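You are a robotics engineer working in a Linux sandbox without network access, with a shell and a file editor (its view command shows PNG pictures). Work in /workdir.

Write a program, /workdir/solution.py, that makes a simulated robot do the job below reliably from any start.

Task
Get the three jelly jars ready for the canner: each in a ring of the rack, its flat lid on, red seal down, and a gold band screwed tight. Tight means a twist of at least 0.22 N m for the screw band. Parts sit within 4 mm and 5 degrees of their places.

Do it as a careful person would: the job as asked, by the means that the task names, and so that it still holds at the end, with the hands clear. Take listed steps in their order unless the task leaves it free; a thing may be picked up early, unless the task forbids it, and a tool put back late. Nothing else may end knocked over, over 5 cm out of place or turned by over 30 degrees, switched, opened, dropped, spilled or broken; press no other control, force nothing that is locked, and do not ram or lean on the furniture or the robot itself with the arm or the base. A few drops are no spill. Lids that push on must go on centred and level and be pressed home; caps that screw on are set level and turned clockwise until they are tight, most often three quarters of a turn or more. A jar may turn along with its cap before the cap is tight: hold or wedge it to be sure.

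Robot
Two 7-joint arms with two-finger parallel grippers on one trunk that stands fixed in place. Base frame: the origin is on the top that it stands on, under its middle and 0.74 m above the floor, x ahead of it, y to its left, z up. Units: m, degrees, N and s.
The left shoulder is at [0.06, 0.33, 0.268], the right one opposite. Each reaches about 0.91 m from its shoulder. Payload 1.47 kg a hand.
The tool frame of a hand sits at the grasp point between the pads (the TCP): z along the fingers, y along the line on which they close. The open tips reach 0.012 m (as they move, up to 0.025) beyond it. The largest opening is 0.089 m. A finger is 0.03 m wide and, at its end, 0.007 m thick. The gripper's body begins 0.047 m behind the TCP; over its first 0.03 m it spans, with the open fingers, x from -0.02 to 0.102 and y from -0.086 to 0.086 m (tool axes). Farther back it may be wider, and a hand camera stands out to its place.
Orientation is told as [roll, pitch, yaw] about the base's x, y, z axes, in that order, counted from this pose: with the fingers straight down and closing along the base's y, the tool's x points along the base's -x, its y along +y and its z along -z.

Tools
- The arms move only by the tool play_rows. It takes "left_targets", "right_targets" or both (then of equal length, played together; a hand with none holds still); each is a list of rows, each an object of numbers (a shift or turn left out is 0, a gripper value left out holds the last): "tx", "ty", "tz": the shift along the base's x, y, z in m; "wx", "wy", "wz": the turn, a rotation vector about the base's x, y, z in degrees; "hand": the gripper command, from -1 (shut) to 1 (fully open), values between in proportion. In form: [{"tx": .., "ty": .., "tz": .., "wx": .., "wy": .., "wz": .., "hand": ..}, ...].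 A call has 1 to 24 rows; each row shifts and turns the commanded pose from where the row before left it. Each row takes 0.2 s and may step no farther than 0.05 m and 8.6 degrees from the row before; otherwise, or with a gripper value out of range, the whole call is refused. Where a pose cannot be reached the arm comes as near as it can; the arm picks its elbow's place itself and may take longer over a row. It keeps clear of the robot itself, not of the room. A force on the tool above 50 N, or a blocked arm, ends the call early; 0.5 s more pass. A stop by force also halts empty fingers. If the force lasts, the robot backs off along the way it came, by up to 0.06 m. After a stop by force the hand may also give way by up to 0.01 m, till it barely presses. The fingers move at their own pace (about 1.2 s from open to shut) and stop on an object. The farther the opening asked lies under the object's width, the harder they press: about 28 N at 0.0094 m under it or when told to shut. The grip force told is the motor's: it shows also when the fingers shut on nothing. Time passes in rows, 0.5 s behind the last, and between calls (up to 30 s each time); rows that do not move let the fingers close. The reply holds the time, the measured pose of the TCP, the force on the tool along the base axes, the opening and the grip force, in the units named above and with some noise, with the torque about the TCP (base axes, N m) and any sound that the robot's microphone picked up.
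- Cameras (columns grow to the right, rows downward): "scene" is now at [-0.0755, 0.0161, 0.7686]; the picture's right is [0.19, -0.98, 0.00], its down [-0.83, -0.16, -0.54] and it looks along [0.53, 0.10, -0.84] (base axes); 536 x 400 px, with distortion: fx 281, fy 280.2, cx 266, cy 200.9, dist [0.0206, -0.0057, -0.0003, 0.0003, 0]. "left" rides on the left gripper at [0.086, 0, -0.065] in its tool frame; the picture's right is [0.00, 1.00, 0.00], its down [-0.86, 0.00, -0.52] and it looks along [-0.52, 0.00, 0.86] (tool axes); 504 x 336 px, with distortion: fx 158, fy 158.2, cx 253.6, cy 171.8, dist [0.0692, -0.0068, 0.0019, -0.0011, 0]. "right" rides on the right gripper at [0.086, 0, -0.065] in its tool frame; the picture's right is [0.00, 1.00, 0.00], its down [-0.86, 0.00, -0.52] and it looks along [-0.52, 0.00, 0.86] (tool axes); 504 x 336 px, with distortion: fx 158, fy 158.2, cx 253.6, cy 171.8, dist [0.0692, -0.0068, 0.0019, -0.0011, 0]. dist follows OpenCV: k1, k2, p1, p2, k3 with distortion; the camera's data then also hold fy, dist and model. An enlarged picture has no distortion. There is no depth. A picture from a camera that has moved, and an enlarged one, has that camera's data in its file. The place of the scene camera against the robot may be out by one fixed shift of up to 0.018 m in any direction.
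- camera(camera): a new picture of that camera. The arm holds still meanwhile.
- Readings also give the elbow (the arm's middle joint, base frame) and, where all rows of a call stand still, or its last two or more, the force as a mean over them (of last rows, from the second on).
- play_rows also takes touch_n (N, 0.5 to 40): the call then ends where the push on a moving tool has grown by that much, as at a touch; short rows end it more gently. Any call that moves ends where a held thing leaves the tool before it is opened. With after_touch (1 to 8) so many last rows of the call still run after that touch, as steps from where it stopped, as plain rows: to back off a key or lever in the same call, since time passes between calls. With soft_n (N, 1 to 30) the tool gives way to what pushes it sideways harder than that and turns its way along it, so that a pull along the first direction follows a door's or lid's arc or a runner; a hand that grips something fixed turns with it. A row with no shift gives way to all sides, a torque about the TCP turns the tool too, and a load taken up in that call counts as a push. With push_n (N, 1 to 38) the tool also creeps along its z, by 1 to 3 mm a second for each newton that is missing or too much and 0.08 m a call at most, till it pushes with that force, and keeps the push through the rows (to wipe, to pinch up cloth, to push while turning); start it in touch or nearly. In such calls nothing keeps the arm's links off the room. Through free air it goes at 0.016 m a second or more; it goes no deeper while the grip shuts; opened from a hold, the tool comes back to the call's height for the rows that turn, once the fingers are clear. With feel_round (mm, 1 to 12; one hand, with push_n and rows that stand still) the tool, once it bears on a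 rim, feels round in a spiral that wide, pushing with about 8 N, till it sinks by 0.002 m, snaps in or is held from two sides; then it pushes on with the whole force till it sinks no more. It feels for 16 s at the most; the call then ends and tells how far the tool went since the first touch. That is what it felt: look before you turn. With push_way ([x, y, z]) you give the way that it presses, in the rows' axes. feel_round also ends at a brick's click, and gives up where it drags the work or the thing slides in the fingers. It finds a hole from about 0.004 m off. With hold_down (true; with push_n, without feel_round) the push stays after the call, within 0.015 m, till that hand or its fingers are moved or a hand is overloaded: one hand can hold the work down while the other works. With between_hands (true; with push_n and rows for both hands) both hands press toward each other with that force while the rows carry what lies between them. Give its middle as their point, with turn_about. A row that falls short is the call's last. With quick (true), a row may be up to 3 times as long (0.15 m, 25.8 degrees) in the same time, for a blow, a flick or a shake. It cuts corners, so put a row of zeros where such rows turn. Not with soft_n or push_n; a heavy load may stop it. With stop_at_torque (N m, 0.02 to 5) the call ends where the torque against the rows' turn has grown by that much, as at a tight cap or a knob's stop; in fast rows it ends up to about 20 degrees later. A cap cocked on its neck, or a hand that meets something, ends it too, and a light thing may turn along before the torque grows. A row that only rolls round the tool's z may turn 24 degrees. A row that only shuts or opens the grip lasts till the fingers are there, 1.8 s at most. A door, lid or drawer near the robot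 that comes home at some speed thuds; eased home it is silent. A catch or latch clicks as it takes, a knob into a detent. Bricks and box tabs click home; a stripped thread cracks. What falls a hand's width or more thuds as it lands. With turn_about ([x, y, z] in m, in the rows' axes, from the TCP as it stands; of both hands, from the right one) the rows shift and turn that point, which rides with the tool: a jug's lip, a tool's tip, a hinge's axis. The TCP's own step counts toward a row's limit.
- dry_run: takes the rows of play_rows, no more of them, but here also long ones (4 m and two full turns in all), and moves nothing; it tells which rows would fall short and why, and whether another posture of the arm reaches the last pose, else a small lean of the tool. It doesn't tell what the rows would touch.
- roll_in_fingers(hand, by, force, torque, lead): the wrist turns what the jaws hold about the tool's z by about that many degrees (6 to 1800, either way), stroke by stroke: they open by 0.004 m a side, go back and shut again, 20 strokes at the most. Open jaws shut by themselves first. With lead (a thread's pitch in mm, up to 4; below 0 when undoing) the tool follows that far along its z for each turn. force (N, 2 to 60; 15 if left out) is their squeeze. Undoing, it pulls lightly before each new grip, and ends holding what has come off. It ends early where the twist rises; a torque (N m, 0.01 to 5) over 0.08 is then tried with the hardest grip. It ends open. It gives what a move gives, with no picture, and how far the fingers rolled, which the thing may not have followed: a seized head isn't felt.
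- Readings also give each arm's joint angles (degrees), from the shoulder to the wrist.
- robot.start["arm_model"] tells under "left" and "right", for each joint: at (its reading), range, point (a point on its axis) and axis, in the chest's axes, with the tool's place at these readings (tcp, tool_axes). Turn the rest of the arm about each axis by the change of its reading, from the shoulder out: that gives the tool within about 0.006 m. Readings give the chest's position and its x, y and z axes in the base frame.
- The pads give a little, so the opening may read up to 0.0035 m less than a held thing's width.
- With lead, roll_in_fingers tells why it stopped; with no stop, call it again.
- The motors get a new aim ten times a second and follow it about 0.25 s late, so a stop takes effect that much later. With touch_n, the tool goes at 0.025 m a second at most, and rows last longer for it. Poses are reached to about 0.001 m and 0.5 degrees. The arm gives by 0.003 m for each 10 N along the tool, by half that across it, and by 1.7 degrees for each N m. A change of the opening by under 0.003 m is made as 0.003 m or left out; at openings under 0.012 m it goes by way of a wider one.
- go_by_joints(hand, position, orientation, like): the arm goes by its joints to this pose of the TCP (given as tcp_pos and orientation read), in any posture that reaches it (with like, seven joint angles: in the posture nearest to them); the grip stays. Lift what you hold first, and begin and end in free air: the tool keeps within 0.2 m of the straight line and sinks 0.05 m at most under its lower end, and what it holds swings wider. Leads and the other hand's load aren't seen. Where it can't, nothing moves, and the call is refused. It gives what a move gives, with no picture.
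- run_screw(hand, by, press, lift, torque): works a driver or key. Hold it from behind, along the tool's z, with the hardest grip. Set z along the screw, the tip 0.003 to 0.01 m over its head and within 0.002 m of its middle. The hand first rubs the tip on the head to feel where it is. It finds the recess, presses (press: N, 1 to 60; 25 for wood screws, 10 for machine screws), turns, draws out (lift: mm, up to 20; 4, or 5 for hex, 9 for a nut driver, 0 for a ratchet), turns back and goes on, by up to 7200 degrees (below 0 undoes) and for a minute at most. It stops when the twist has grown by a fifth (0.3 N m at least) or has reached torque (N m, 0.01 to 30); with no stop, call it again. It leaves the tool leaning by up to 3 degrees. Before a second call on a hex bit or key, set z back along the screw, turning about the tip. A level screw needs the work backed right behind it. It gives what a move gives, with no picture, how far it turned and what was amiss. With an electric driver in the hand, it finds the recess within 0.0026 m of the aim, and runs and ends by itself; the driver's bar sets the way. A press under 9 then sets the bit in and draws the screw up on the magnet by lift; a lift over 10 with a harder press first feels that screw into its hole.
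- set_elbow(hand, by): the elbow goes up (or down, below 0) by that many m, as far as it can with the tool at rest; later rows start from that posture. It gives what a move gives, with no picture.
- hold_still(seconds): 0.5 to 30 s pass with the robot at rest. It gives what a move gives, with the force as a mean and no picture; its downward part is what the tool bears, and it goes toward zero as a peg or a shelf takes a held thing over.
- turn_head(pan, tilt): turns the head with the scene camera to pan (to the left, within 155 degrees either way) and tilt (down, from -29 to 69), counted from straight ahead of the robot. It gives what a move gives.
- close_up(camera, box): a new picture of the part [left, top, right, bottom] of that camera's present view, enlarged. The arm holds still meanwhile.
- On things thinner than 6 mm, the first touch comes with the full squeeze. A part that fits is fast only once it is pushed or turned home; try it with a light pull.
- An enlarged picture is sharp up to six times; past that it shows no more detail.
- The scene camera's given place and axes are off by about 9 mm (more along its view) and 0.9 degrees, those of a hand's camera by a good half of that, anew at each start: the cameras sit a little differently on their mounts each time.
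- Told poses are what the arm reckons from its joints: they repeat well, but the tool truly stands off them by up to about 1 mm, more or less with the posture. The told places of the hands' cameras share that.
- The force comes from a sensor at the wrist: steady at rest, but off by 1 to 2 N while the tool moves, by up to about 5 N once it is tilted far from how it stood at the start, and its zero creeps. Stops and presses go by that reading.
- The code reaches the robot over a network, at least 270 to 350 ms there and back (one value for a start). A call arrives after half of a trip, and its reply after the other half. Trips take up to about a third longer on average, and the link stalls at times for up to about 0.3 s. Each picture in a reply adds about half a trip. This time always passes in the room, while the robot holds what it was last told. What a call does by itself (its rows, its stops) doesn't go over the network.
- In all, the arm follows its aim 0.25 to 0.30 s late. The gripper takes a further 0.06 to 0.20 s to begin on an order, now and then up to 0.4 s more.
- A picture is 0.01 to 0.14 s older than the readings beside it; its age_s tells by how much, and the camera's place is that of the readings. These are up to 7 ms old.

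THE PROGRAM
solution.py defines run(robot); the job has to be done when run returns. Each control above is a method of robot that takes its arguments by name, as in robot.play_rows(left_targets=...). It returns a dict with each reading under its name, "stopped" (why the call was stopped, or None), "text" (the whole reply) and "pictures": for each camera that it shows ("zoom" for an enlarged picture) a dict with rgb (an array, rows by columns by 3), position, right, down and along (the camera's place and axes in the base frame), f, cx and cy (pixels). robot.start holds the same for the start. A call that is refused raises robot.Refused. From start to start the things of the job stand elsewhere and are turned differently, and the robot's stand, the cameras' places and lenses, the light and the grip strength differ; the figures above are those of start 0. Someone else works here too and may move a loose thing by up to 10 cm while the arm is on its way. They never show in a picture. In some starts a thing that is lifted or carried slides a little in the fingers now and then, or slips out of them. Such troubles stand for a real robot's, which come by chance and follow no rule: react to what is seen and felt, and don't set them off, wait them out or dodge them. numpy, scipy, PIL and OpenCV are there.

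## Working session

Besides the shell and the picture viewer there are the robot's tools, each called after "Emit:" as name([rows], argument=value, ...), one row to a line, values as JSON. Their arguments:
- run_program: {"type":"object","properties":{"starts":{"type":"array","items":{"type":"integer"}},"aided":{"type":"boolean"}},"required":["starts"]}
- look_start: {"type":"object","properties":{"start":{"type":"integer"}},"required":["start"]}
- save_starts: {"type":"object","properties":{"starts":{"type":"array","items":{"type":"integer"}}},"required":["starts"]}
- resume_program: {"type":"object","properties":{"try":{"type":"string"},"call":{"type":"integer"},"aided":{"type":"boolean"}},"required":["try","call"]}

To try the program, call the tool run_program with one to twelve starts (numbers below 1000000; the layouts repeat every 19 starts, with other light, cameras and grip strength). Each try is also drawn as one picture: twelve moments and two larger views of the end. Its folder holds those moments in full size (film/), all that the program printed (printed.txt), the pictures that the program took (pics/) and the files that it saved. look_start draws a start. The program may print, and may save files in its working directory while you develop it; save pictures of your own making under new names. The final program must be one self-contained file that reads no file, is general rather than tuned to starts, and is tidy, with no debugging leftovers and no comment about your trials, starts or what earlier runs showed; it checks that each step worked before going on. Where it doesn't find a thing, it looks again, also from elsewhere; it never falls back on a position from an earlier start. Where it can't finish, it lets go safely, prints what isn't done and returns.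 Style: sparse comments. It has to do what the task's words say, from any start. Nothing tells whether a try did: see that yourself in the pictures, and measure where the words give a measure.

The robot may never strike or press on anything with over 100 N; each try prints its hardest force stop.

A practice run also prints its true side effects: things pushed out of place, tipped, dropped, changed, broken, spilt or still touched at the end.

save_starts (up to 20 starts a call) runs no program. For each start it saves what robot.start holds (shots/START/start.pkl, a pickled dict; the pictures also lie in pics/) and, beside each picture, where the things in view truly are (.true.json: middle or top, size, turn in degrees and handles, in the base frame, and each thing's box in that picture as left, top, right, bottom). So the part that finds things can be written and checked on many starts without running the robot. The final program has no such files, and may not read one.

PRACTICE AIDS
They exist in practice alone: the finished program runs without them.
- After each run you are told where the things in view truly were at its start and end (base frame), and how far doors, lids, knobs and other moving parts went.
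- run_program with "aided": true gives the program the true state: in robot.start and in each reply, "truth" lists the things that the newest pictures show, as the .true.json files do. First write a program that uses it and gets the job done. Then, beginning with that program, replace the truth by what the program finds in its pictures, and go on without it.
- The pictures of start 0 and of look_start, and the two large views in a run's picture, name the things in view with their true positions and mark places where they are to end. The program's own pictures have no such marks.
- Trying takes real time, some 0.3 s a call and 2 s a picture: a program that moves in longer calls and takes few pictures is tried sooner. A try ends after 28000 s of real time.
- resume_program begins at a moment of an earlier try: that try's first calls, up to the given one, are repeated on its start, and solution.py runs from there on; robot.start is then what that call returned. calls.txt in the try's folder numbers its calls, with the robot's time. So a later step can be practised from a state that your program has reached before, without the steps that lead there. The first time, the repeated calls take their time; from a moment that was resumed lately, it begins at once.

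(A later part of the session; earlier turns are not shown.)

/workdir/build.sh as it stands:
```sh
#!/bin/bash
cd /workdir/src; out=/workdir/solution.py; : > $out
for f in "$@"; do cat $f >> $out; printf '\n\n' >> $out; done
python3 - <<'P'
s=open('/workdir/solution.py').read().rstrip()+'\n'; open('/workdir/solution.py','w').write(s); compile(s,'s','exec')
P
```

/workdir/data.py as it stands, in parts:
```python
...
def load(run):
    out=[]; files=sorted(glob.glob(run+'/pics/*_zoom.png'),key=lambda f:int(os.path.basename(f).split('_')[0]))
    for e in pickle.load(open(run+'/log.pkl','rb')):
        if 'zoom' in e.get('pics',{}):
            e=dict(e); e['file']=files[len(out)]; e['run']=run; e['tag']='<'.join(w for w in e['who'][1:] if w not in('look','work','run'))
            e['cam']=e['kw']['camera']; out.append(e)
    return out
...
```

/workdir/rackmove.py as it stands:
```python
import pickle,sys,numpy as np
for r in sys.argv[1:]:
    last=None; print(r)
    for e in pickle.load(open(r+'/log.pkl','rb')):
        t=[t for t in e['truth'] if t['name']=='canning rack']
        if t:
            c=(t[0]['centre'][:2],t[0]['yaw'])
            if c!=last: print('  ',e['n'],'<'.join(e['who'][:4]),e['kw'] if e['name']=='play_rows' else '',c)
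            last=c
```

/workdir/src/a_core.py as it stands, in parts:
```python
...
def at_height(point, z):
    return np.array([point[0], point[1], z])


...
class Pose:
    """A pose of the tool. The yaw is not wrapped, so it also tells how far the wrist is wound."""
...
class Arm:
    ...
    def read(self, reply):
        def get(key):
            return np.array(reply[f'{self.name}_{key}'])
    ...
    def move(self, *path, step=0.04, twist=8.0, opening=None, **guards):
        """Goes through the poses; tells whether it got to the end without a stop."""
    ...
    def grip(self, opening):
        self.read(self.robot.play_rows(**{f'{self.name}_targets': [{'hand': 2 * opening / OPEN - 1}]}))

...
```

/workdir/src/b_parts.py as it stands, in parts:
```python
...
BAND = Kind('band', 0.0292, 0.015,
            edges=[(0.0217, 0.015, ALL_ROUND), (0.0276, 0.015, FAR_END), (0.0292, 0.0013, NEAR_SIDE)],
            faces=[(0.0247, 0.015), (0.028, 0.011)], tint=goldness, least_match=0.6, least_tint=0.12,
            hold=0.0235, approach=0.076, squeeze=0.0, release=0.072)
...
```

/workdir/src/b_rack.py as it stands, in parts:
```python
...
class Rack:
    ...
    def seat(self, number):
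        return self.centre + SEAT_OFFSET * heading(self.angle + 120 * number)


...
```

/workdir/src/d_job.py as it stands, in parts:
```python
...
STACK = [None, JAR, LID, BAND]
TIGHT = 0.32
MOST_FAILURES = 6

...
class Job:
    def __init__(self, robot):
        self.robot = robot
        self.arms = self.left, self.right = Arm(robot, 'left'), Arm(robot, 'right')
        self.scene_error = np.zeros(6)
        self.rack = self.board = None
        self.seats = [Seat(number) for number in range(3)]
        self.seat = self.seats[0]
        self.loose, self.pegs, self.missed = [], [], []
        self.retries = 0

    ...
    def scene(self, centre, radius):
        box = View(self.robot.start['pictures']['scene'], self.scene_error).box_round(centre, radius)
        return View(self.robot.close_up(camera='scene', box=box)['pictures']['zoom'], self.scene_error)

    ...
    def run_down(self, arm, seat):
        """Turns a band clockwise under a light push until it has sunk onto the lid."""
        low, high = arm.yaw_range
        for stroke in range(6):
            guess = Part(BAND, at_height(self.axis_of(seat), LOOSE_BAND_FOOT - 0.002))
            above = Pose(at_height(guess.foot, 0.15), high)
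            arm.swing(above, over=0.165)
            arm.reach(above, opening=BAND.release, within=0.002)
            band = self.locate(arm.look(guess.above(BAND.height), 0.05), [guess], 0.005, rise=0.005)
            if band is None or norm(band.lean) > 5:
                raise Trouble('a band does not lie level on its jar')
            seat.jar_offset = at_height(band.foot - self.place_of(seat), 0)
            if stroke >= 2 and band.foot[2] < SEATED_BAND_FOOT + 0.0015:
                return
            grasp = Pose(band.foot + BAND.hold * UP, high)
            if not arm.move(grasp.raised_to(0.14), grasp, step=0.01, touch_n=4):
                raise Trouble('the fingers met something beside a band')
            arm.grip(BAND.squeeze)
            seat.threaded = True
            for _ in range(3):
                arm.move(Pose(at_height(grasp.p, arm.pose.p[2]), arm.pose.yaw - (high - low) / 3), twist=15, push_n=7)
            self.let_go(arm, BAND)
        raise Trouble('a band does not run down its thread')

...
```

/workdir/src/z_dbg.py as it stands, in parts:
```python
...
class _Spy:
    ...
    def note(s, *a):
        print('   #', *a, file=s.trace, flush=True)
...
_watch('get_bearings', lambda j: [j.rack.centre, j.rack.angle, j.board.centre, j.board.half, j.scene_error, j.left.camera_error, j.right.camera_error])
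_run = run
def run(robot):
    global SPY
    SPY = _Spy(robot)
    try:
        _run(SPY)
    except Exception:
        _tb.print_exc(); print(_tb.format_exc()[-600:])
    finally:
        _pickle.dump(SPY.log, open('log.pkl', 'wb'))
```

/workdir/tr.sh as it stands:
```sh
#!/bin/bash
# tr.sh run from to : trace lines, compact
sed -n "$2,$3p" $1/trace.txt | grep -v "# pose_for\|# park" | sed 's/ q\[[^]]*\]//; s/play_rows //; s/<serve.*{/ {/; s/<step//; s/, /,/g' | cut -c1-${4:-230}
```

```bash
cd /workdir && grep -n "run_down" runs/019_start6/trace.txt | sed -n '1p;$p'; ./tr.sh runs/019_start6 700 777 170 | grep -v "^        "; ./tr.sh runs/019_start3 60 75 200
```

```text
471:207 play_rows move<reach<swing<run_down {} t361.1 l [0.4275, -0.0194, 0.1656] [0.1, -0.1, 120.2] F[0.1, -0.2, -0.4] T[0.04, 0.02, 0.0] w0.0721 g0.1 q[52, 11, -8, 114, 2, 55, -18]  
773:   # run_down left seat0 -> None
   # in_hand left band -> <band [429.6,69.9,113.3] lean[0.1,0.1] m0.85>
311 move<reach<deliver {} t572.8 l [0.4294,0.0714,0.1369] [-0.1,0.3,65.4] F[0.2,-0.1,-0.4] T[0.01,0.02,0.01] w0.0581 g27.0  
312 move<lower<deliver {'touch_n': 2} t575.5 l [0.4303,0.0713,0.1171] [-0.1,0.3,65.3] F[0.3,-0.1,0.4] T[0.0,0.02,0.0] w0.0581 g26.7 stopped in row 9 (left hand): the forc
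   # lower left -> -0.0001
313 grip<let_go<deliver {} t577.0 l [0.4303,0.0713,0.1171] [-0.1,0.3,65.3] F[0.2,-0.1,-0.2] T[0.02,0.02,0.0] w0.0721 g0.2  
314 move<reach<let_go<deliver {} t578.7 l [0.4292,0.0717,0.16] [-0.1,0.3,65.3] F[0.1,-0.2,-0.6] T[0.02,0.01,0.0] w0.0724 g0.0  
   # deliver left band -> None
315 move<reach<swing<inspect {} t580.2 l [0.4293,0.0714,0.1906] [-0.1,0.3,65.3] F[0.1,-0.1,-0.5] T[0.01,0.01,0.0] w0.0724 g0.0  
316 go_by_joints swing<inspect<check<serve  t584.9 l [0.394,0.0092,0.1901] [0.2,0.0,-119.8] F[0.1,-0.1,-0.4] T[0.03,0.02,0.0] w0.0721 g0.1  
317 close_up look<inspect<check<serve 
   # locate -> <band [430.4,70.6,93.7] lean[-0.3,0.1] m0.85>
318 move<reach<inspect<check {} t587.1 l [0.4288,0.0719,0.1604] [-0.2,-0.2,-119.3] F[0.0,-0.3,-0.6] T[0.04,-0.01,0.0] w0.0724 g0.0  
319 close_up look<inspect<check<serve 
   # locate -> <band [430.6,70.5,93.2] lean[-0.2,-0.2] m0.74>
   # inspect left seat0 -> <band [430.6,70.5,93.2] lean[-0.2,-0.2] m0.74>
   # sits_right seat0 -> True
   # check left seat0 -> <band [430.6,70.5,93.2] lean[-0.2,-0.2] m0.74>
320 go_by_joints swing<run_down<serve  t589.7 l [0.4308,0.0702,0.1657] [-0.1,0.2,-75.2] F[0.0,0.1,-0.7] T[-0.02,-0.01,0.01] w0.0724 g0.1  
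321 move<reach<run_down {} t591.2 l [0.4304,0.0715,0.1498] [0.1,-0.2,-74.6] F[0.0,0.0,-0.5] T[0.0,-0.01,0.0] w0.0721 g0.0  
322 close_up look<run_down<serve 
   # locate -> <band [430.8,70.6,92.7] lean[-0.3,0.1] m0.78>
323 move<run_down {'touch_n': 4} t594.6 l [0.4307,0.0699,0.1158] [0.0,-0.2,-75.1] F[0.0,0.0,-0.3] T[0.0,0.0,0.01] w0.0721 g0.0  
324 grip<run_down {} t596.8 l [0.4303,0.0697,0.116] [0.0,-0.2,-75.1] F[-0.3,-0.1,-0.1] T[0.01,-0.02,0.0] w0.0585 g27.6  
325 move<run_down {'push_n': 7} t599.3 l [0.4299,0.07,0.115] [-0.1,0.0,-162.0] F[-6.4,2.0,7.8] T[0.11,0.23,0.04] w0.0585 g27.7  
326 move<run_down {'push_n': 7} t601.8 l [0.4313,0.0707,0.1142] [0.3,0.2,111.3] F[-4.3,1.6,4.9] T[-0.05,0.22,0.02] w0.0585 g27.1  
327 move<run_down {'push_n': 7} t604.2 l [0.4319,0.0704,0.113] [0.1,-0.1,25.0] F[-3.5,2.0,8.1] T[0.1,0.12,0.03] w0.0585 g27.9  
328 grip<let_go<run_down {} t606.1 l [0.4318,0.0706,0.113] [0.0,-0.1,25.0] F[0.2,0.0,-0.3] T[0.0,0.03,0.0] w0.0724 g0.0  
329 move<reach<let_go<run_down {} t607.8 l [0.4319,0.0712,0.1565] [0.0,-0.1,25.0] F[0.2,-0.1,-0.3] T[0.01,0.03,0.0] w0.0724 g0.0  
330 move<reach<swing<run_down {} t609.3 l [0.432,0.0711,0.165] [0.0,-0.1,25.0] F[0.1,0.0,-0.3] T[0.0,0.02,0.0] w0.0724 g0.0  
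331 go_by_joints swing<run_down<serve  t615.5 l [0.4309,0.0707,0.1654] [0.1,-0.1,-74.9] F[0.2,-0.1,-0.1] T[0.02,0.03,0.0] w0.0724 g0.2  
332 move<reach<run_down {} t616.9 l [0.4306,0.0705,0.1497] [-0.1,0.1,-74.9] F[0.2,-0.1,-0.1] T[0.01,0.03,0.01] w0.0724 g0.1  
333 close_up look<run_down<serve 
   # locate -> <band [432.0,70.3,90.1] lean[-0.2,0.0] m0.78>
334 move<run_down {'touch_n': 4} t620.4 l [0.4319,0.0705,0.1139] [0.0,0.0,-75.4] F[0.3,0.0,-0.2] T[0.0,0.04,0.01] w0.0724 g0.1  
335 grip<run_down {} t622.6 l [0.4317,0.0701,0.1142] [-0.2,0.1,-75.4] F[-2.3,-0.1,1.0] T[0.03,0.1,0.01] w0.0581 g27.0  
336 move<run_down {'push_n': 7} t625.1 l [0.4316,0.0698,0.1134] [-0.2,-0.3,-161.6] F[-5.3,1.7,7.7] T[0.05,0.18,0.01] w0.0581 g26.8  
337 move<run_down {'push_n': 7} t627.6 l [0.4321,0.0703,0.1123] [0.4,0.1,111.6] F[-4.9,1.3,5.5] T[0.05,0.16,0.03] w0.0575 g27.0  
338 move<run_down {'push_n': 7} t630.1 l [0.4325,0.0701,0.1119] [0.2,0.0,24.9] F[-2.8,0.6,6.5] T[0.11,0.27,0.04] w0.0575 g26.5  
339 grip<let_go<run_down {} t631.8 l [0.4325,0.0702,0.1119] [0.2,0.0,24.9] F[0.4,-0.2,-0.1] T[0.03,0.05,0.0] w0.0721 g0.0  
340 move<reach<let_go<run_down {} t633.5 l [0.4325,0.071,0.1569] [0.2,0.0,24.9] F[0.4,-0.1,-0.1] T[0.02,0.06,0.0] w0.0721 g0.0  
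341 move<reach<swing<run_down {} t635.0 l [0.4323,0.071,0.1652] [0.2,0.0,24.9] F[0.3,0.1,-0.1] T[-0.01,0.04,-0.01] w0.0721 g0.1  
342 go_by_joints swing<run_down<serve  t641.1 l [0.4322,0.0698,0.1648] [-0.1,0.0,-75.0] F[0.3,0.0,-0.2] T[0.02,0.03,0.0] w0.0721 g0.1  
343 move<reach<run_down {} t642.6 l [0.4318,0.0708,0.1508] [-0.1,0.0,-75.1] F[0.3,0.0,0.0] T[0.0,0.04,0.0] w0.0721 g0.1  
344 close_up look<run_down<serve 
   # locate -> <band [432.5,70.3,88.1] lean[-0.4,0.4] m0.83>
   # run_down left seat0 -> None
   # serve band seat0 -> None
345 move<reach<swing<inspect {} t644.7 l [0.432,0.0712,0.19] [0.0,0.0,-75.1] F[0.3,-0.1,0.0] T[0.02,0.04,0.0] w0.0721 g0.0  
        jar [0.428,0.07,0.1] y76.0 t0
38 move<reach<travel<carry {} t67.3 r [0.4271,0.0707,0.1238] [0.0,0.0,-150.4] F[0.0,-0.3,-2.7] T[0.04,0.0,0.01] w0.0571 g26.8  
        jar [0.428,0.071,0.102] y75.0 t0
39 move<reach<travel<carry {} t68.8 r [0.4282,0.0707,0.123] [0.0,0.0,-149.9] F[-0.1,-0.1,-2.7] T[0.01,-0.02,0.01] w0.0571 g26.9  
        jar [0.429,0.071,0.101] y76.0 t0
40 close_up look<in_hand<carry<deliver 
   # in_hand right jar -> <jar [428.2,70.7,70.1] lean[-0.0,-0.0] m0.65>
41 move<lower<deliver {'touch_n': 4} t73.3 r [0.4282,0.0707,0.0822] [0.0,0.0,-149.9] F[-0.2,-0.1,-2.3] T[0.01,-0.02,0.0] w0.0571 g27.0 stopped in row 16 (right hand): the force on the tool changed by 
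        jar [0.428,0.071,0.06] y76.0 t0
   # lower right -> 0.0093
42 grip<let_go<deliver {} t74.8 r [0.4283,0.0709,0.0823] [0.0,0.0,-149.9] F[-0.3,0.2,-0.2] T[-0.02,-0.03,0.01] w0.0748 g0.0  
        jar [0.429,0.072,0.06] y76.0 t0
43 move<reach<let_go<deliver {} t76.4 r [0.4283,0.0706,0.1596] [-0.1,0.2,-149.8] F[0.1,-0.2,-0.1] T[0.03,0.02,0.01] w0.0748 g0.0  
        jar [0.429,0.072,0.06] y76.0 t0
   # deliver right jar -> None
44 move<reach<swing<inspect {} t77.9 r [0.4282,0.0705,0.1904] [-0.1,0.3,-149.8] F[-0.3,0.2,-0.2] T[-0.02,-0.05,0.0] w0.0748 g0.1  
```

```bash
cd /workdir && python3 - <<'E'
def sub(path, old, new, count=1):
    s=open(path).read(); assert old in s, old; open(path,'w').write(s.replace(old,new,count))
J='src/d_job.py'
sub(J,'''            arm.grip(BAND.squeeze)
            seat.threaded = True
            for _ in range(3):
                arm.move(Pose(at_height(grasp.p, arm.pose.p[2]), arm.pose.yaw - (high - low) / 3), twist=15, push_n=7)
''','''            unloaded = arm.force
            arm.grip(BAND.squeeze)
            seat.threaded = True
            for yaw in high - (high - low) * np.array([0.05, 0.25, 0.5, 0.75, 1]):
                give = at_height(arm.force - unloaded, 0) * GIVE
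                arm.move(Pose(arm.pose.p + give, yaw), twist=15, push_n=7)
''')
sub(J,"TIGHT = 0.32\n","TIGHT = 0.33\nGIVE = 0.00015\n")
sub(J,"self.robot.start['pictures']['scene']","self.head_picture")
sub(J,"        self.scene_error = np.zeros(6)\n","        self.head_picture, self.scene_error = robot.start['pictures']['scene'], np.zeros(6)\n")
Z='src/z_dbg.py'
sub(Z,"_run = run\n",'''def _plain(v):
    if isinstance(v, Kind): return ('K', v.name)
    if isinstance(v, (Part, Seat, Rack, Board, Pose)): return ('O', type(v).__name__, {k: _plain(x) for k, x in v.__dict__.items()})
    if isinstance(v, list): return [_plain(x) for x in v]
    if isinstance(v, dict): return {k: (('Z', x.shape) if k == 'rgb' else _plain(x)) for k, x in v.items()}
    return v
def _rich(v):
    if isinstance(v, tuple) and v and isinstance(v[0], str):
        if v[0] == 'K': return {k.name: k for k in STACK[1:]}[v[1]]
        if v[0] == 'Z': return np.zeros(v[1], np.uint8)
        o = object.__new__(globals()[v[1]]); o.__dict__.update({k: _rich(x) for k, x in v[2].items()}); return o
    if isinstance(v, list): return [_rich(x) for x in v]
    if isinstance(v, dict): return {k: _rich(x) for k, x in v.items()}
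    return v
STATES = {}
_step = Job.step
def _wstep(self, seats):
    STATES[SPY.n] = [_plain({k: v for k, v in o.__dict__.items() if k not in ('robot', 'arms', 'left', 'right', 'seat')}) for o in (self, *self.arms)]
    SPY.note('STEP at call', SPY.n, [(s.done and s.done.name, s.tight) for s in self.seats])
    return _step(self, seats)
Job.step = _wstep
if 'RESUME' in globals():
    def _init(self, robot):
        import base64
        n, (j, l, r) = _pickle.loads(base64.b64decode(RESUME)); SPY.n = n
        self.__dict__.update(_rich(j)); self.robot = robot
        self.arms = self.left, self.right = object.__new__(Arm), object.__new__(Arm)
        for a, d in zip(self.arms, (l, r)): a.__dict__.update(_rich(d)); a.robot = robot
    Job.__init__ = _init
_run = run
''')
sub(Z,"        _pickle.dump(SPY.log, open('log.pkl', 'wb'))","        _pickle.dump(SPY.log, open('log.pkl', 'wb')); _pickle.dump(STATES, open('states.pkl', 'wb'))")
E
cat > resume.py <<'E'
import sys,pickle,base64
r,n=sys.argv[1],int(sys.argv[2]); S=pickle.load(open(r+'/states.pkl','rb'))
open('src/y_res.py','w').write("RESUME = %r\n"%base64.b64encode(pickle.dumps((n,S[n]))))
E
./build.sh a_core.py b_parts.py b_rack.py d_job.py z_dbg.py
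```

```text
(no output)
```

Emit:
run_program(starts=[7,8,10,11], aided=true)

```text
start 7: the program ran to its end; ended at 795 s after 440 calls; force stops 0; side effects: none; picture: runs/020_start7/film.png
truly, at the start (base frame, m): jelly jar middle [0.335, -0.133, 0.052], turned 151.0 degrees; flat lid middle [0.485, 0.175, 0.03], turned 90.0 degrees; jelly jar middle [0.393, -0.228, 0.052], turned -178.0 degrees; flat lid middle [0.485, 0.243, 0.03], turned 90.0 degrees; jelly jar middle [0.491, -0.155, 0.052], turned -108.0 degrees; flat lid middle [0.485, 0.311, 0.03], turned 90.0 degrees; screw band middle [0.577, 0.096, 0.02], turned -21.0 degrees; screw band middle [0.306, 0.302, 0.02], turned -158.0 degrees; screw band middle [0.486, 0.409, 0.008], turned -18.0 degrees; canning rack middle [0.4, 0.025, 0.03], turned 90.0 degrees; parts board middle [0.43, 0.025, 0.014], turned 90.0 degrees; leaflet middle [0.17, 0.025, 0.133], turned 90.0 degrees
truly, at the end (base frame, m): jelly jar middle [0.428, 0.071, 0.06], turned 152.0 degrees; flat lid middle [0.51, 0.179, 0.023], turned 91.0 degrees; jelly jar middle [0.427, -0.02, 0.06], turned 102.0 degrees; flat lid middle [0.486, 0.243, 0.03], turned 89.0 degrees; jelly jar middle [0.348, 0.026, 0.06], turned -109.0 degrees; flat lid middle [0.485, 0.311, 0.03], turned 90.0 degrees; screw band middle [0.577, 0.096, 0.02], turned -21.0 degrees; screw band middle [0.306, 0.302, 0.02], turned -157.0 degrees; screw band middle [0.486, 0.409, 0.008], turned -18.0 degrees; canning rack middle [0.4, 0.025, 0.03], turned 90.0 degrees
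Setback: the fingers missed a lid.
Setback: the fingers missed a lid.
Setback: the fingers missed a lid.
Setback: the fingers missed a lid.
Setback: the fingers missed a lid.
Setback: the fingers missed a lid.
Setback: the fingers missed a lid.
Setback: the fingers missed a lid.
Setback: the fingers missed a lid.
Setback: the fingers missed a lid.
Setback: the fingers missed a lid.
Setback: the fingers missed a lid.
Setback: the fingers missed a lid.
Setback: the fingers missed a lid.
Setback: the fingers missed a lid.
Setback: the fingers missed a lid.
Setback: the fingers missed a lid.
Setback: the fingers missed a lid.
Not done: ring 1 still needs: lid, band; ring 2 still needs: lid, band; ring 3 still needs: lid, band.

start 8: the program ran to its end; ended at 844 s after 453 calls; force stops 0; side effects: none; picture: runs/020_start8/film.png
truly, at the start (base frame, m): jelly jar middle [0.533, -0.08, 0.052], turned 92.0 degrees; flat lid middle [0.485, 0.175, 0.03], turned 90.0 degrees; jelly jar middle [0.392, -0.274, 0.052], turned 145.0 degrees; flat lid middle [0.485, 0.243, 0.03], turned 90.0 degrees; jelly jar middle [0.432, -0.118, 0.052], turned -5.0 degrees; flat lid middle [0.485, 0.311, 0.03], turned 90.0 degrees; screw band middle [0.385, 0.175, 0.02], turned 90.0 degrees; screw band middle [0.382, 0.406, 0.008], turned -137.0 degrees; screw band middle [0.303, 0.319, 0.02], turned -3.0 degrees; canning rack middle [0.4, 0.025, 0.03], turned 90.0 degrees; parts board middle [0.43, 0.025, 0.014], turned 90.0 degrees; leaflet middle [0.162, 0.028, 0.133], turned 90.0 degrees
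truly, at the end (base frame, m): jelly jar middle [0.429, 0.068, 0.06], turned 25.0 degrees; flat lid middle [0.429, -0.023, 0.1], turned 28.0 degrees; jelly jar middle [0.428, -0.024, 0.06], turned -1.0 degrees; flat lid middle [0.351, 0.023, 0.1], turned 96.0 degrees; jelly jar middle [0.35, 0.023, 0.06], turned -73.0 degrees; flat lid middle [0.43, 0.069, 0.1], turned -42.0 degrees; screw band middle [0.428, -0.024, 0.096], turned 167.0 degrees; screw band middle [0.429, 0.068, 0.096], turned 23.0 degrees; screw band middle [0.35, 0.023, 0.096], turned -163.0 degrees; canning rack middle [0.402, 0.023, 0.03], turned 90.0 degrees
All three jars are in the rack with their lids on and their bands tight.

start 10: the program ran to its end; ended at 894 s after 472 calls; force stops 0; side effects: none; picture: runs/020_start10/film.png
truly, at the start (base frame, m): jelly jar middle [0.341, -0.125, 0.052], turned 142.0 degrees; flat lid middle [0.485, 0.175, 0.03], turned 90.0 degrees; jelly jar middle [0.366, -0.271, 0.052], turned -99.0 degrees; flat lid middle [0.485, 0.243, 0.03], turned 90.0 degrees; jelly jar middle [0.51, -0.137, 0.052], turned -144.0 degrees; flat lid middle [0.485, 0.311, 0.03], turned 90.0 degrees; screw band middle [0.347, 0.176, 0.02], turned 30.0 degrees; screw band middle [0.441, 0.386, 0.008], turned -86.0 degrees; screw band middle [0.35, 0.323, 0.02], turned -94.0 degrees; canning rack middle [0.4, 0.025, 0.03], turned 90.0 degrees; leaflet middle [0.168, 0.013, 0.133], turned 90.0 degrees; parts board middle [0.43, 0.025, 0.014], turned 90.0 degrees
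truly, at the end (base frame, m): jelly jar middle [0.427, 0.069, 0.06], turned 72.0 degrees; flat lid middle [0.425, -0.022, 0.1], turned 34.0 degrees; jelly jar middle [0.425, -0.023, 0.06], turned 114.0 degrees; flat lid middle [0.347, 0.023, 0.1], turned 90.0 degrees; jelly jar middle [0.347, 0.024, 0.06], turned -151.0 degrees; flat lid middle [0.427, 0.069, 0.1], turned -39.0 degrees; screw band middle [0.425, -0.023, 0.096], turned 105.0 degrees; screw band middle [0.427, 0.069, 0.096], turned 93.0 degrees; screw band middle [0.347, 0.024, 0.096], turned 114.0 degrees; canning rack middle [0.4, 0.024, 0.03], turned 90.0 degrees
Setback: the right arm was stopped: stopped in row 11 (right hand): the held thing left the tool; the commanded pose is now the measured one.
All three jars are in the rack with their lids on and their bands tight.

start 11: the program ran to its end; ended at 778 s after 444 calls; force stops 0; side effects: none; picture: runs/020_start11/film.png
truly, at the start (base frame, m): jelly jar middle [0.293, -0.238, 0.052], turned 103.0 degrees; flat lid middle [0.485, 0.175, 0.03], turned 90.0 degrees; jelly jar middle [0.409, -0.27, 0.052], turned -161.0 degrees; flat lid middle [0.485, 0.243, 0.03], turned 90.0 degrees; jelly jar middle [0.342, -0.126, 0.052], turned 101.0 degrees; flat lid middle [0.485, 0.311, 0.03], turned 90.0 degrees; screw band middle [0.356, 0.16, 0.02], turned 88.0 degrees; screw band middle [0.293, 0.288, 0.02], turned -68.0 degrees; screw band middle [0.405, 0.323, 0.02], turned 144.0 degrees; leaflet middle [0.17, 0.025, 0.133], turned 90.0 degrees; canning rack middle [0.4, 0.025, 0.03], turned 90.0 degrees; parts board middle [0.43, 0.025, 0.014], turned 90.0 degrees
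truly, at the end (base frame, m): jelly jar middle [0.348, 0.025, 0.06], turned 103.0 degrees; flat lid middle [0.493, 0.176, 0.03], turned 88.0 degrees; jelly jar middle [0.428, -0.021, 0.06], turned 119.0 degrees; flat lid middle [0.485, 0.243, 0.03], turned 90.0 degrees; jelly jar middle [0.428, 0.071, 0.06], turned 101.0 degrees; flat lid middle [0.485, 0.311, 0.03], turned 90.0 degrees; screw band middle [0.356, 0.16, 0.02], turned 88.0 degrees; screw band middle [0.293, 0.288, 0.02], turned -68.0 degrees; screw band middle [0.405, 0.323, 0.02], turned 144.0 degrees; canning rack middle [0.4, 0.025, 0.03], turned 90.0 degrees
Setback: the fingers missed a lid.
Setback: the fingers missed a lid.
Setback: the fingers missed a lid.
Setback: the fingers missed a lid.
Setback: the fingers missed a lid.
Setback: the fingers missed a lid.
Setback: the fingers missed a lid.
Setback: the fingers missed a lid.
Setback: the fingers missed a lid.
Setback: the fingers missed a lid.
Setback: the fingers missed a lid.
Setback: the fingers missed a lid.
Setback: the fingers missed a lid.
Setback: the fingers missed a lid.
Setback: the fingers missed a lid.
Setback: the fingers missed a lid.
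Setback: the fingers missed a lid.
Setback: the fingers missed a lid.
Not done: ring 1 still needs: lid, band; ring 2 still needs: lid, band; ring 3 still needs: lid, band.
```

```bash
cd /workdir && grep -h "grip<fetch" runs/020_start{7,11,8,10}/trace.txt | sed 's/ q\[.*//; s/.* w0/w0/' | tr '\n' ';'; echo; n=$(grep -n "TROUBLE" runs/020_start7/trace.txt | head -1 | cut -d: -f1); ./tr.sh runs/020_start7 $((n-14)) $((n+8)) 200
```

```text
w0.0575 g21.5;w0.0575 g21.6;w0.0573 g21.5;w0.0524 g4.7;w0.0524 g4.7;w0.0517 g3.4;w0.0524 g3.0;w0.0519 g4.2;w0.0517 g3.3;w0.0528 g3.9;w0.0519 g4.0;w0.0524 g4.2;w0.0528 g4.9;w0.0519 g3.6;w0.0524 g5.2;w0.0528 g5.0;w0.0519 g3.4;w0.0524 g4.5;w0.0524 g3.9;w0.0524 g4.9;w0.0519 g4.1;w0.058 g22.0;w0.058 g21.7;w0.0577 g22.3;w0.0524 g4.2;w0.0524 g4.5;w0.0521 g3.3;w0.0524 g2.9;w0.0521 g3.7;w0.0515 g4.3;w0.0529 g4.1;w0.0521 g3.1;w0.0515 g4.2;w0.0529 g3.5;w0.0521 g3.2;w0.0524 g4.0;w0.0529 g5.7;w0.0521 g2.7;w0.0524 g4.5;w0.0529 g5.1;w0.0521 g3.4;w0.0524 g4.8;w0.0574 g22.7;w0.0578 g22.4;w0.0578 g22.6;w0.0521 g17.6;w0.0521 g17.6;w0.0524 g17.4;w0.0585 g22.6;w0.0585 g22.5;w0.0585 g22.4;w0.058 g26.9;w0.0575 g27.6;w0.058 g27.2;w0.058 g27.4;w0.052 g17.6;w0.052 g16.9;w0.0515 g14.9;w0.0585 g27.2;w0.0575 g27.5;w0.0585 g27.1;
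107 move<reach<fetch {} t198.9 l [0.4873,0.1775,0.1602] [0.0,0.0,104.6] F[-0.5,0.3,0.1] T[-0.06,-0.08,-0.01] w0.07 g0.0  
        lid [0.485,0.175,0.03] y90.0 t0
108 close_up look<fetch<serve 
   # locate -> <lid [485.2,176.0,28.5] lean[0.3,-0.1] m0.96>
109 move<reach<fetch {} t201.4 l [0.4853,0.1757,0.0723] [-0.1,0.1,105.1] F[-0.5,0.3,0.2] T[-0.07,-0.08,-0.01] w0.07 g0.1  
        lid [0.485,0.175,0.03] y90.0 t0
110 close_up look<fetch<serve 
   # locate -> <lid [485.2,176.1,28.3] lean[0.3,-0.2] m0.96>
111 move<fetch {'touch_n': 4} t204.4 l [0.4848,0.176,0.0496] [-0.1,0.1,105.1] F[-0.3,0.5,0.2] T[-0.08,-0.04,-0.01] w0.07 g0.1  
        lid [0.485,0.175,0.03] y90.0 t0
112 grip<fetch {} t206.0 l [0.4849,0.176,0.0486] [-0.1,0.1,105.1] F[-0.3,0.4,0.3] T[-0.07,-0.05,-0.01] w0.0524 g4.7  
        lid [0.485,0.175,0.03] y90.0 t0
   # fetch TROUBLE the fingers missed a lid
   # serve TROUBLE the fingers missed a lid
113 grip<back_off<recover {} t207.7 l [0.4849,0.176,0.0486] [-0.1,0.1,105.1] F[-0.4,0.3,0.2] T[-0.06,-0.06,-0.01] w0.0736 g0.0  
        lid [0.485,0.175,0.03] y90.0 t0
114 move<back_off<recover {} t210.2 l [0.4847,0.1762,0.161] [-0.1,0.1,105.1] F[-0.5,0.1,-0.1] T[-0.03,-0.07,-0.01] w0.0736 g0.0  
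        lid [0.485,0.175,0.03] y90.0 t0
   # recover -> None
   # STEP at call 114 [('jar',False),('jar',False),('jar',False)]
115 move<reach<swing<park {} t211.7 l [0.485,0.1762,0.19] [-0.1,0.1,105.1] F[-0.5,0.1,0.2] T[-0.03,-0.07,-0.01] w0.0736 g0.1  
```

```bash
cd /workdir && python3 - <<'E'
import pickle
for r in ('runs/020_start7','runs/020_start11'):
    last=None
    for e in pickle.load(open(r+'/log.pkl','rb')):
        t=[t for t in e['truth'] if t['name']=='flat lid' and abs(t['centre'][1]-.176)<.03]
        if t:
            c=(t[0]['centre'],t[0]['tilt'])
            if c!=last: print('  ',e['n'],'<'.join(e['who'][:4]),e['state']['left_tcp_pos'],e['state']['left_orientation'],e['state']['left_grip_width'],c)
            last=c
E
grep "# locate -> <lid\|TROUBLE" runs/020_start7/trace.txt | grep -v serve | tail -12; n=$(grep -n "TROUBLE" runs/020_start10/trace.txt | head -1 | cut -d: -f1); ./tr.sh runs/020_start10 $((n-8)) $((n+12)) 250
```

```text
   1 swing<park<views_from_head<find_rack [0.3801, 0.4003, 0.2602] [0.0, 0.0, 89.9] 0.0888 ([0.485, 0.175, 0.03], 0)
   131 grip<fetch<serve<step [0.4858, 0.1754, 0.0498] [0.2, 0.1, -105.0] 0.0524 ([0.486, 0.175, 0.03], 0)
   169 grip<fetch<serve<step [0.4864, 0.1752, 0.0493] [0.3, -0.1, 105.0] 0.0524 ([0.487, 0.175, 0.03], 0)
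   207 grip<fetch<serve<step [0.4876, 0.1763, 0.0492] [-0.1, 0.1, 99.9] 0.0517 ([0.488, 0.175, 0.03], 0)
   226 grip<fetch<serve<step [0.4887, 0.1761, 0.0491] [0.3, 0.1, 109.9] 0.0528 ([0.489, 0.175, 0.03], 0)
   264 grip<fetch<serve<step [0.4903, 0.1764, 0.0497] [0.0, 0.0, 94.8] 0.0524 ([0.491, 0.175, 0.03], 0)
   283 grip<fetch<serve<step [0.4907, 0.1764, 0.0495] [-0.2, -0.4, 110.0] 0.0528 ([0.491, 0.176, 0.03], 0)
   302 grip<fetch<serve<step [0.4917, 0.1764, 0.0493] [0.0, -0.1, -100.2] 0.0519 ([0.492, 0.176, 0.03], 0)
   321 grip<fetch<serve<step [0.4921, 0.1764, 0.0498] [-0.1, 0.0, 95.0] 0.0524 ([0.493, 0.176, 0.03], 0)
   360 grip<fetch<serve<step [0.494, 0.1768, 0.0501] [-0.2, 0.3, -100.0] 0.0519 ([0.494, 0.176, 0.03], 0)
   379 grip<fetch<serve<step [0.4945, 0.1769, 0.0495] [0.1, -0.3, 95.1] 0.0524 ([0.495, 0.176, 0.03], 1)
   380 grip<back_off<recover [0.4945, 0.1769, 0.0494] [0.1, -0.3, 95.1] 0.0741 ([0.51, 0.179, 0.023], 25)
   1 swing<park<views_from_head<find_rack [0.3801, 0.4005, 0.2601] [-0.2, 0.2, 90.2] 0.0888 ([0.485, 0.175, 0.03], 0)
   133 grip<fetch<serve<step [0.486, 0.1759, 0.0497] [0.0, 0.0, -105.0] 0.0524 ([0.486, 0.175, 0.03], 0)
   209 grip<fetch<serve<step [0.487, 0.175, 0.0498] [0.0, 0.1, 100.1] 0.0515 ([0.487, 0.175, 0.03], 0)
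   248 grip<fetch<serve<step [0.4878, 0.1756, 0.049] [-0.1, 0.0, -105.0] 0.0521 ([0.488, 0.175, 0.03], 1)
   249 grip<back_off<recover [0.4878, 0.1756, 0.049] [-0.1, 0.0, -105.0] 0.0736 ([0.488, 0.175, 0.03], 0)
   286 grip<fetch<serve<step [0.4888, 0.1752, 0.0499] [-0.2, 0.3, 110.0] 0.0529 ([0.489, 0.175, 0.03], 0)
   326 grip<fetch<serve<step [0.4899, 0.1752, 0.0493] [0.1, 0.1, 95.3] 0.0524 ([0.49, 0.175, 0.03], 0)
   345 grip<fetch<serve<step [0.4908, 0.1749, 0.05] [0.0, -0.1, 110.4] 0.0529 ([0.491, 0.175, 0.03], 0)
   346 grip<back_off<recover [0.4908, 0.1749, 0.05] [0.0, -0.1, 110.4] 0.0739 ([0.49, 0.175, 0.03], 0)
   364 grip<fetch<serve<step [0.4911, 0.1767, 0.0491] [-0.1, 0.0, -99.8] 0.0521 ([0.491, 0.175, 0.03], 0)
   383 grip<fetch<serve<step [0.4919, 0.1756, 0.0499] [0.0, 0.1, 95.1] 0.0524 ([0.492, 0.175, 0.03], 0)
   402 grip<fetch<serve<step [0.4931, 0.1756, 0.0496] [-0.1, 0.2, 110.0] 0.0529 ([0.493, 0.176, 0.03], 0)
   421 grip<fetch<serve<step [0.4923, 0.1769, 0.0497] [0.3, 0.1, -99.9] 0.0521 ([0.492, 0.176, 0.03], 0)
   440 grip<fetch<serve<step [0.4926, 0.1766, 0.0499] [0.0, 0.1, 95.2] 0.0524 ([0.493, 0.176, 0.03], 0)
   # locate -> <lid [494.4, 176.9, 28.7] lean[0.3, -0.1] m0.95>
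   # locate -> <lid [494.4, 177.0, 28.2] lean[0.4, 0.1] m0.94>
   # fetch TROUBLE the fingers missed a lid
   # locate -> <lid [485.2, 243.8, 28.4] lean[0.3, -0.1] m0.94>
   # locate -> <lid [485.2, 243.8, 28.5] lean[0.0, -0.0] m0.95>
   # fetch TROUBLE the fingers missed a lid
   # locate -> <lid [485.7, 243.9, 28.1] lean[0.1, 0.2] m0.96>
   # locate -> <lid [485.7, 244.2, 29.0] lean[1.1, -0.1] m0.87>
   # fetch TROUBLE the fingers missed a lid
   # locate -> <lid [486.0, 243.6, 28.7] lean[0.1, -0.3] m0.96>
   # locate -> <lid [485.9, 243.8, 28.6] lean[-0.2, 0.0] m0.94>
   # fetch TROUBLE the fingers missed a lid
60 move<fetch {'touch_n': 4} t104.5 r [0.5082,-0.1365,0.0686] [0.1,-0.1,-150.1] F[-0.2,-0.1,-0.1] T[0.02,-0.03,0.0] w0.08 g0.1  
        jar [0.51,-0.137,0.052] y-144.0 t0
61 grip<fetch {} t106.8 r [0.5087,-0.1368,0.069] [0.2,-0.1,-150.2] F[0.2,-0.4,-0.1] T[0.06,0.02,0.0] w0.0575 g27.6  
        jar [0.51,-0.136,0.052] y-144.0 t0
   # fetch right -> <jar [508.9,-137.3,12.1] lean[-0.0,0.0] m0.88>
62 move<reach<travel<carry {} t109.9 r [0.4173,-0.0454,0.1225] [0.1,0.4,-150.0] F[-0.1,0.0,-0.5] T[-0.01,-0.01,-0.02] w0.02 g1.5 stopped in row 11 (right hand): the held thing left the tool; the commanded pose is now th 
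   # deliver TROUBLE the right arm was stopped: stopped in row 11 (right hand): the held thing left the tool; the commanded pose is now the measured one
   # serve TROUBLE the right arm was stopped: stopped in row 11 (right hand): the held thing left the tool; the commanded pose is now the measured one
63 move<back_off<recover {} t111.7 r [0.4177,-0.0453,0.16] [0.0,0.4,-150.0] F[-0.1,0.1,-0.3] T[-0.02,-0.01,-0.01] w0.0 g21.2  
64 grip<back_off<recover {} t113.8 r [0.4177,-0.0452,0.1599] [0.0,0.4,-150.0] F[0.0,0.2,-0.3] T[-0.03,-0.01,-0.01] w0.0735 g0.2  
   # recover -> None
   # STEP at call 64 [('jar',False),(None,False),(None,False)]
65 move<reach<swing<park {} t115.3 r [0.4168,-0.0461,0.1901] [0.0,0.4,-150.0] F[0.0,-0.1,-0.1] T[0.01,0.0,-0.01] w0.0735 g0.1  
66 go_by_joints swing<park<views_from_head<survey  t118.0 r [0.3797,-0.4008,0.2603] [0.1,0.2,-90.0] F[0.1,0.1,-0.3] T[-0.02,0.01,-0.01] w0.0735 g0.0  
67 close_up scene<views_from_head<survey 
68 close_up scene<views_from_head<survey 
69 close_up scene<views_from_head<survey 
   # note_loose -> [<jar [366.5,-270.5,12.0] lean[0.0,0.0] m0.95> <jar [456.0,-87.5,12.0] lean[0.0,0.0] m0.94> <lid [484.0,244.0,28.0] lean[0.0,0.0] m0.99> <lid [484.0,176.0,28.0] lean[0.0,0.0] m0.99> <lid [484.0,312.0,28.0] lean[0.0,0.0] m0.98> <ban
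```

```bash
cd /workdir && cp solution.py keep.py && cat > solution.py <<'E'
def run(robot):
    for w in (0.050,0.049,0.048,0.046,0.044,0.0):
        r=robot.play_rows(left_targets=[{'hand':2*w/0.0888-1}])
        a=(r['left_grip_width'],r['left_gripper_force'])
        r=robot.hold_still(seconds=1)
        print(w,a,r['left_grip_width'],r['left_gripper_force'],[(t['centre'],t['tilt']) for t in r.get('truth',[]) if t['name']=='flat lid'][:1])
        robot.play_rows(left_targets=[{'hand':2*0.07/0.0888-1}])
E
```

```text
(no output)
```

Emit:
resume_program(try="runs/020_start7", call=111, aided=true)

```text
start 7: the program ran to its end; ended at 241 s after 18 calls; force stops 0; side effects: none; picture: runs/021_start7/film.png
truly, at the start (base frame, m): jelly jar middle [0.335, -0.133, 0.052], turned 151.0 degrees; flat lid middle [0.485, 0.175, 0.03], turned 90.0 degrees; jelly jar middle [0.393, -0.228, 0.052], turned -178.0 degrees; flat lid middle [0.485, 0.243, 0.03], turned 90.0 degrees; jelly jar middle [0.491, -0.155, 0.052], turned -108.0 degrees; flat lid middle [0.485, 0.311, 0.03], turned 90.0 degrees; screw band middle [0.577, 0.096, 0.02], turned -21.0 degrees; screw band middle [0.306, 0.302, 0.02], turned -158.0 degrees; screw band middle [0.486, 0.409, 0.008], turned -18.0 degrees; canning rack middle [0.4, 0.025, 0.03], turned 90.0 degrees; parts board middle [0.43, 0.025, 0.014], turned 90.0 degrees; leaflet middle [0.17, 0.025, 0.133], turned 90.0 degrees
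truly, at the end (base frame, m): jelly jar middle [0.428, 0.071, 0.06], turned 152.0 degrees; flat lid middle [0.485, 0.175, 0.03], turned 91.0 degrees; jelly jar middle [0.427, -0.02, 0.06], turned 102.0 degrees; flat lid middle [0.485, 0.243, 0.03], turned 90.0 degrees; jelly jar middle [0.348, 0.026, 0.06], turned -109.0 degrees; flat lid middle [0.485, 0.311, 0.03], turned 90.0 degrees; screw band middle [0.577, 0.096, 0.02], turned -21.0 degrees; screw band middle [0.306, 0.302, 0.02], turned -157.0 degrees; screw band middle [0.486, 0.409, 0.008], turned -18.0 degrees; parts board middle [0.43, 0.025, 0.014], turned 90.0 degrees; canning rack middle [0.4, 0.025, 0.03], turned 90.0 degrees; leaflet middle [0.17, 0.025, 0.133], turned 90.0 degrees
0.05 (0.0524, 3.8) 0.0524 4.3 [([0.485, 0.175, 0.03], 0)]
0.049 (0.0519, 6.3) 0.0519 6.2 [([0.485, 0.175, 0.03], 0)]
0.048 (0.0519, 6.2) 0.0519 6.1 [([0.485, 0.175, 0.03], 0)]
0.046 (0.0519, 21.0) 0.0519 21.8 [([0.485, 0.175, 0.03], 0)]
0.044 (0.0519, 21.0) 0.0519 21.9 [([0.485, 0.175, 0.03], 0)]
0.0 (0.0519, 22.1) 0.0519 21.6 [([0.485, 0.175, 0.03], 0)]
```

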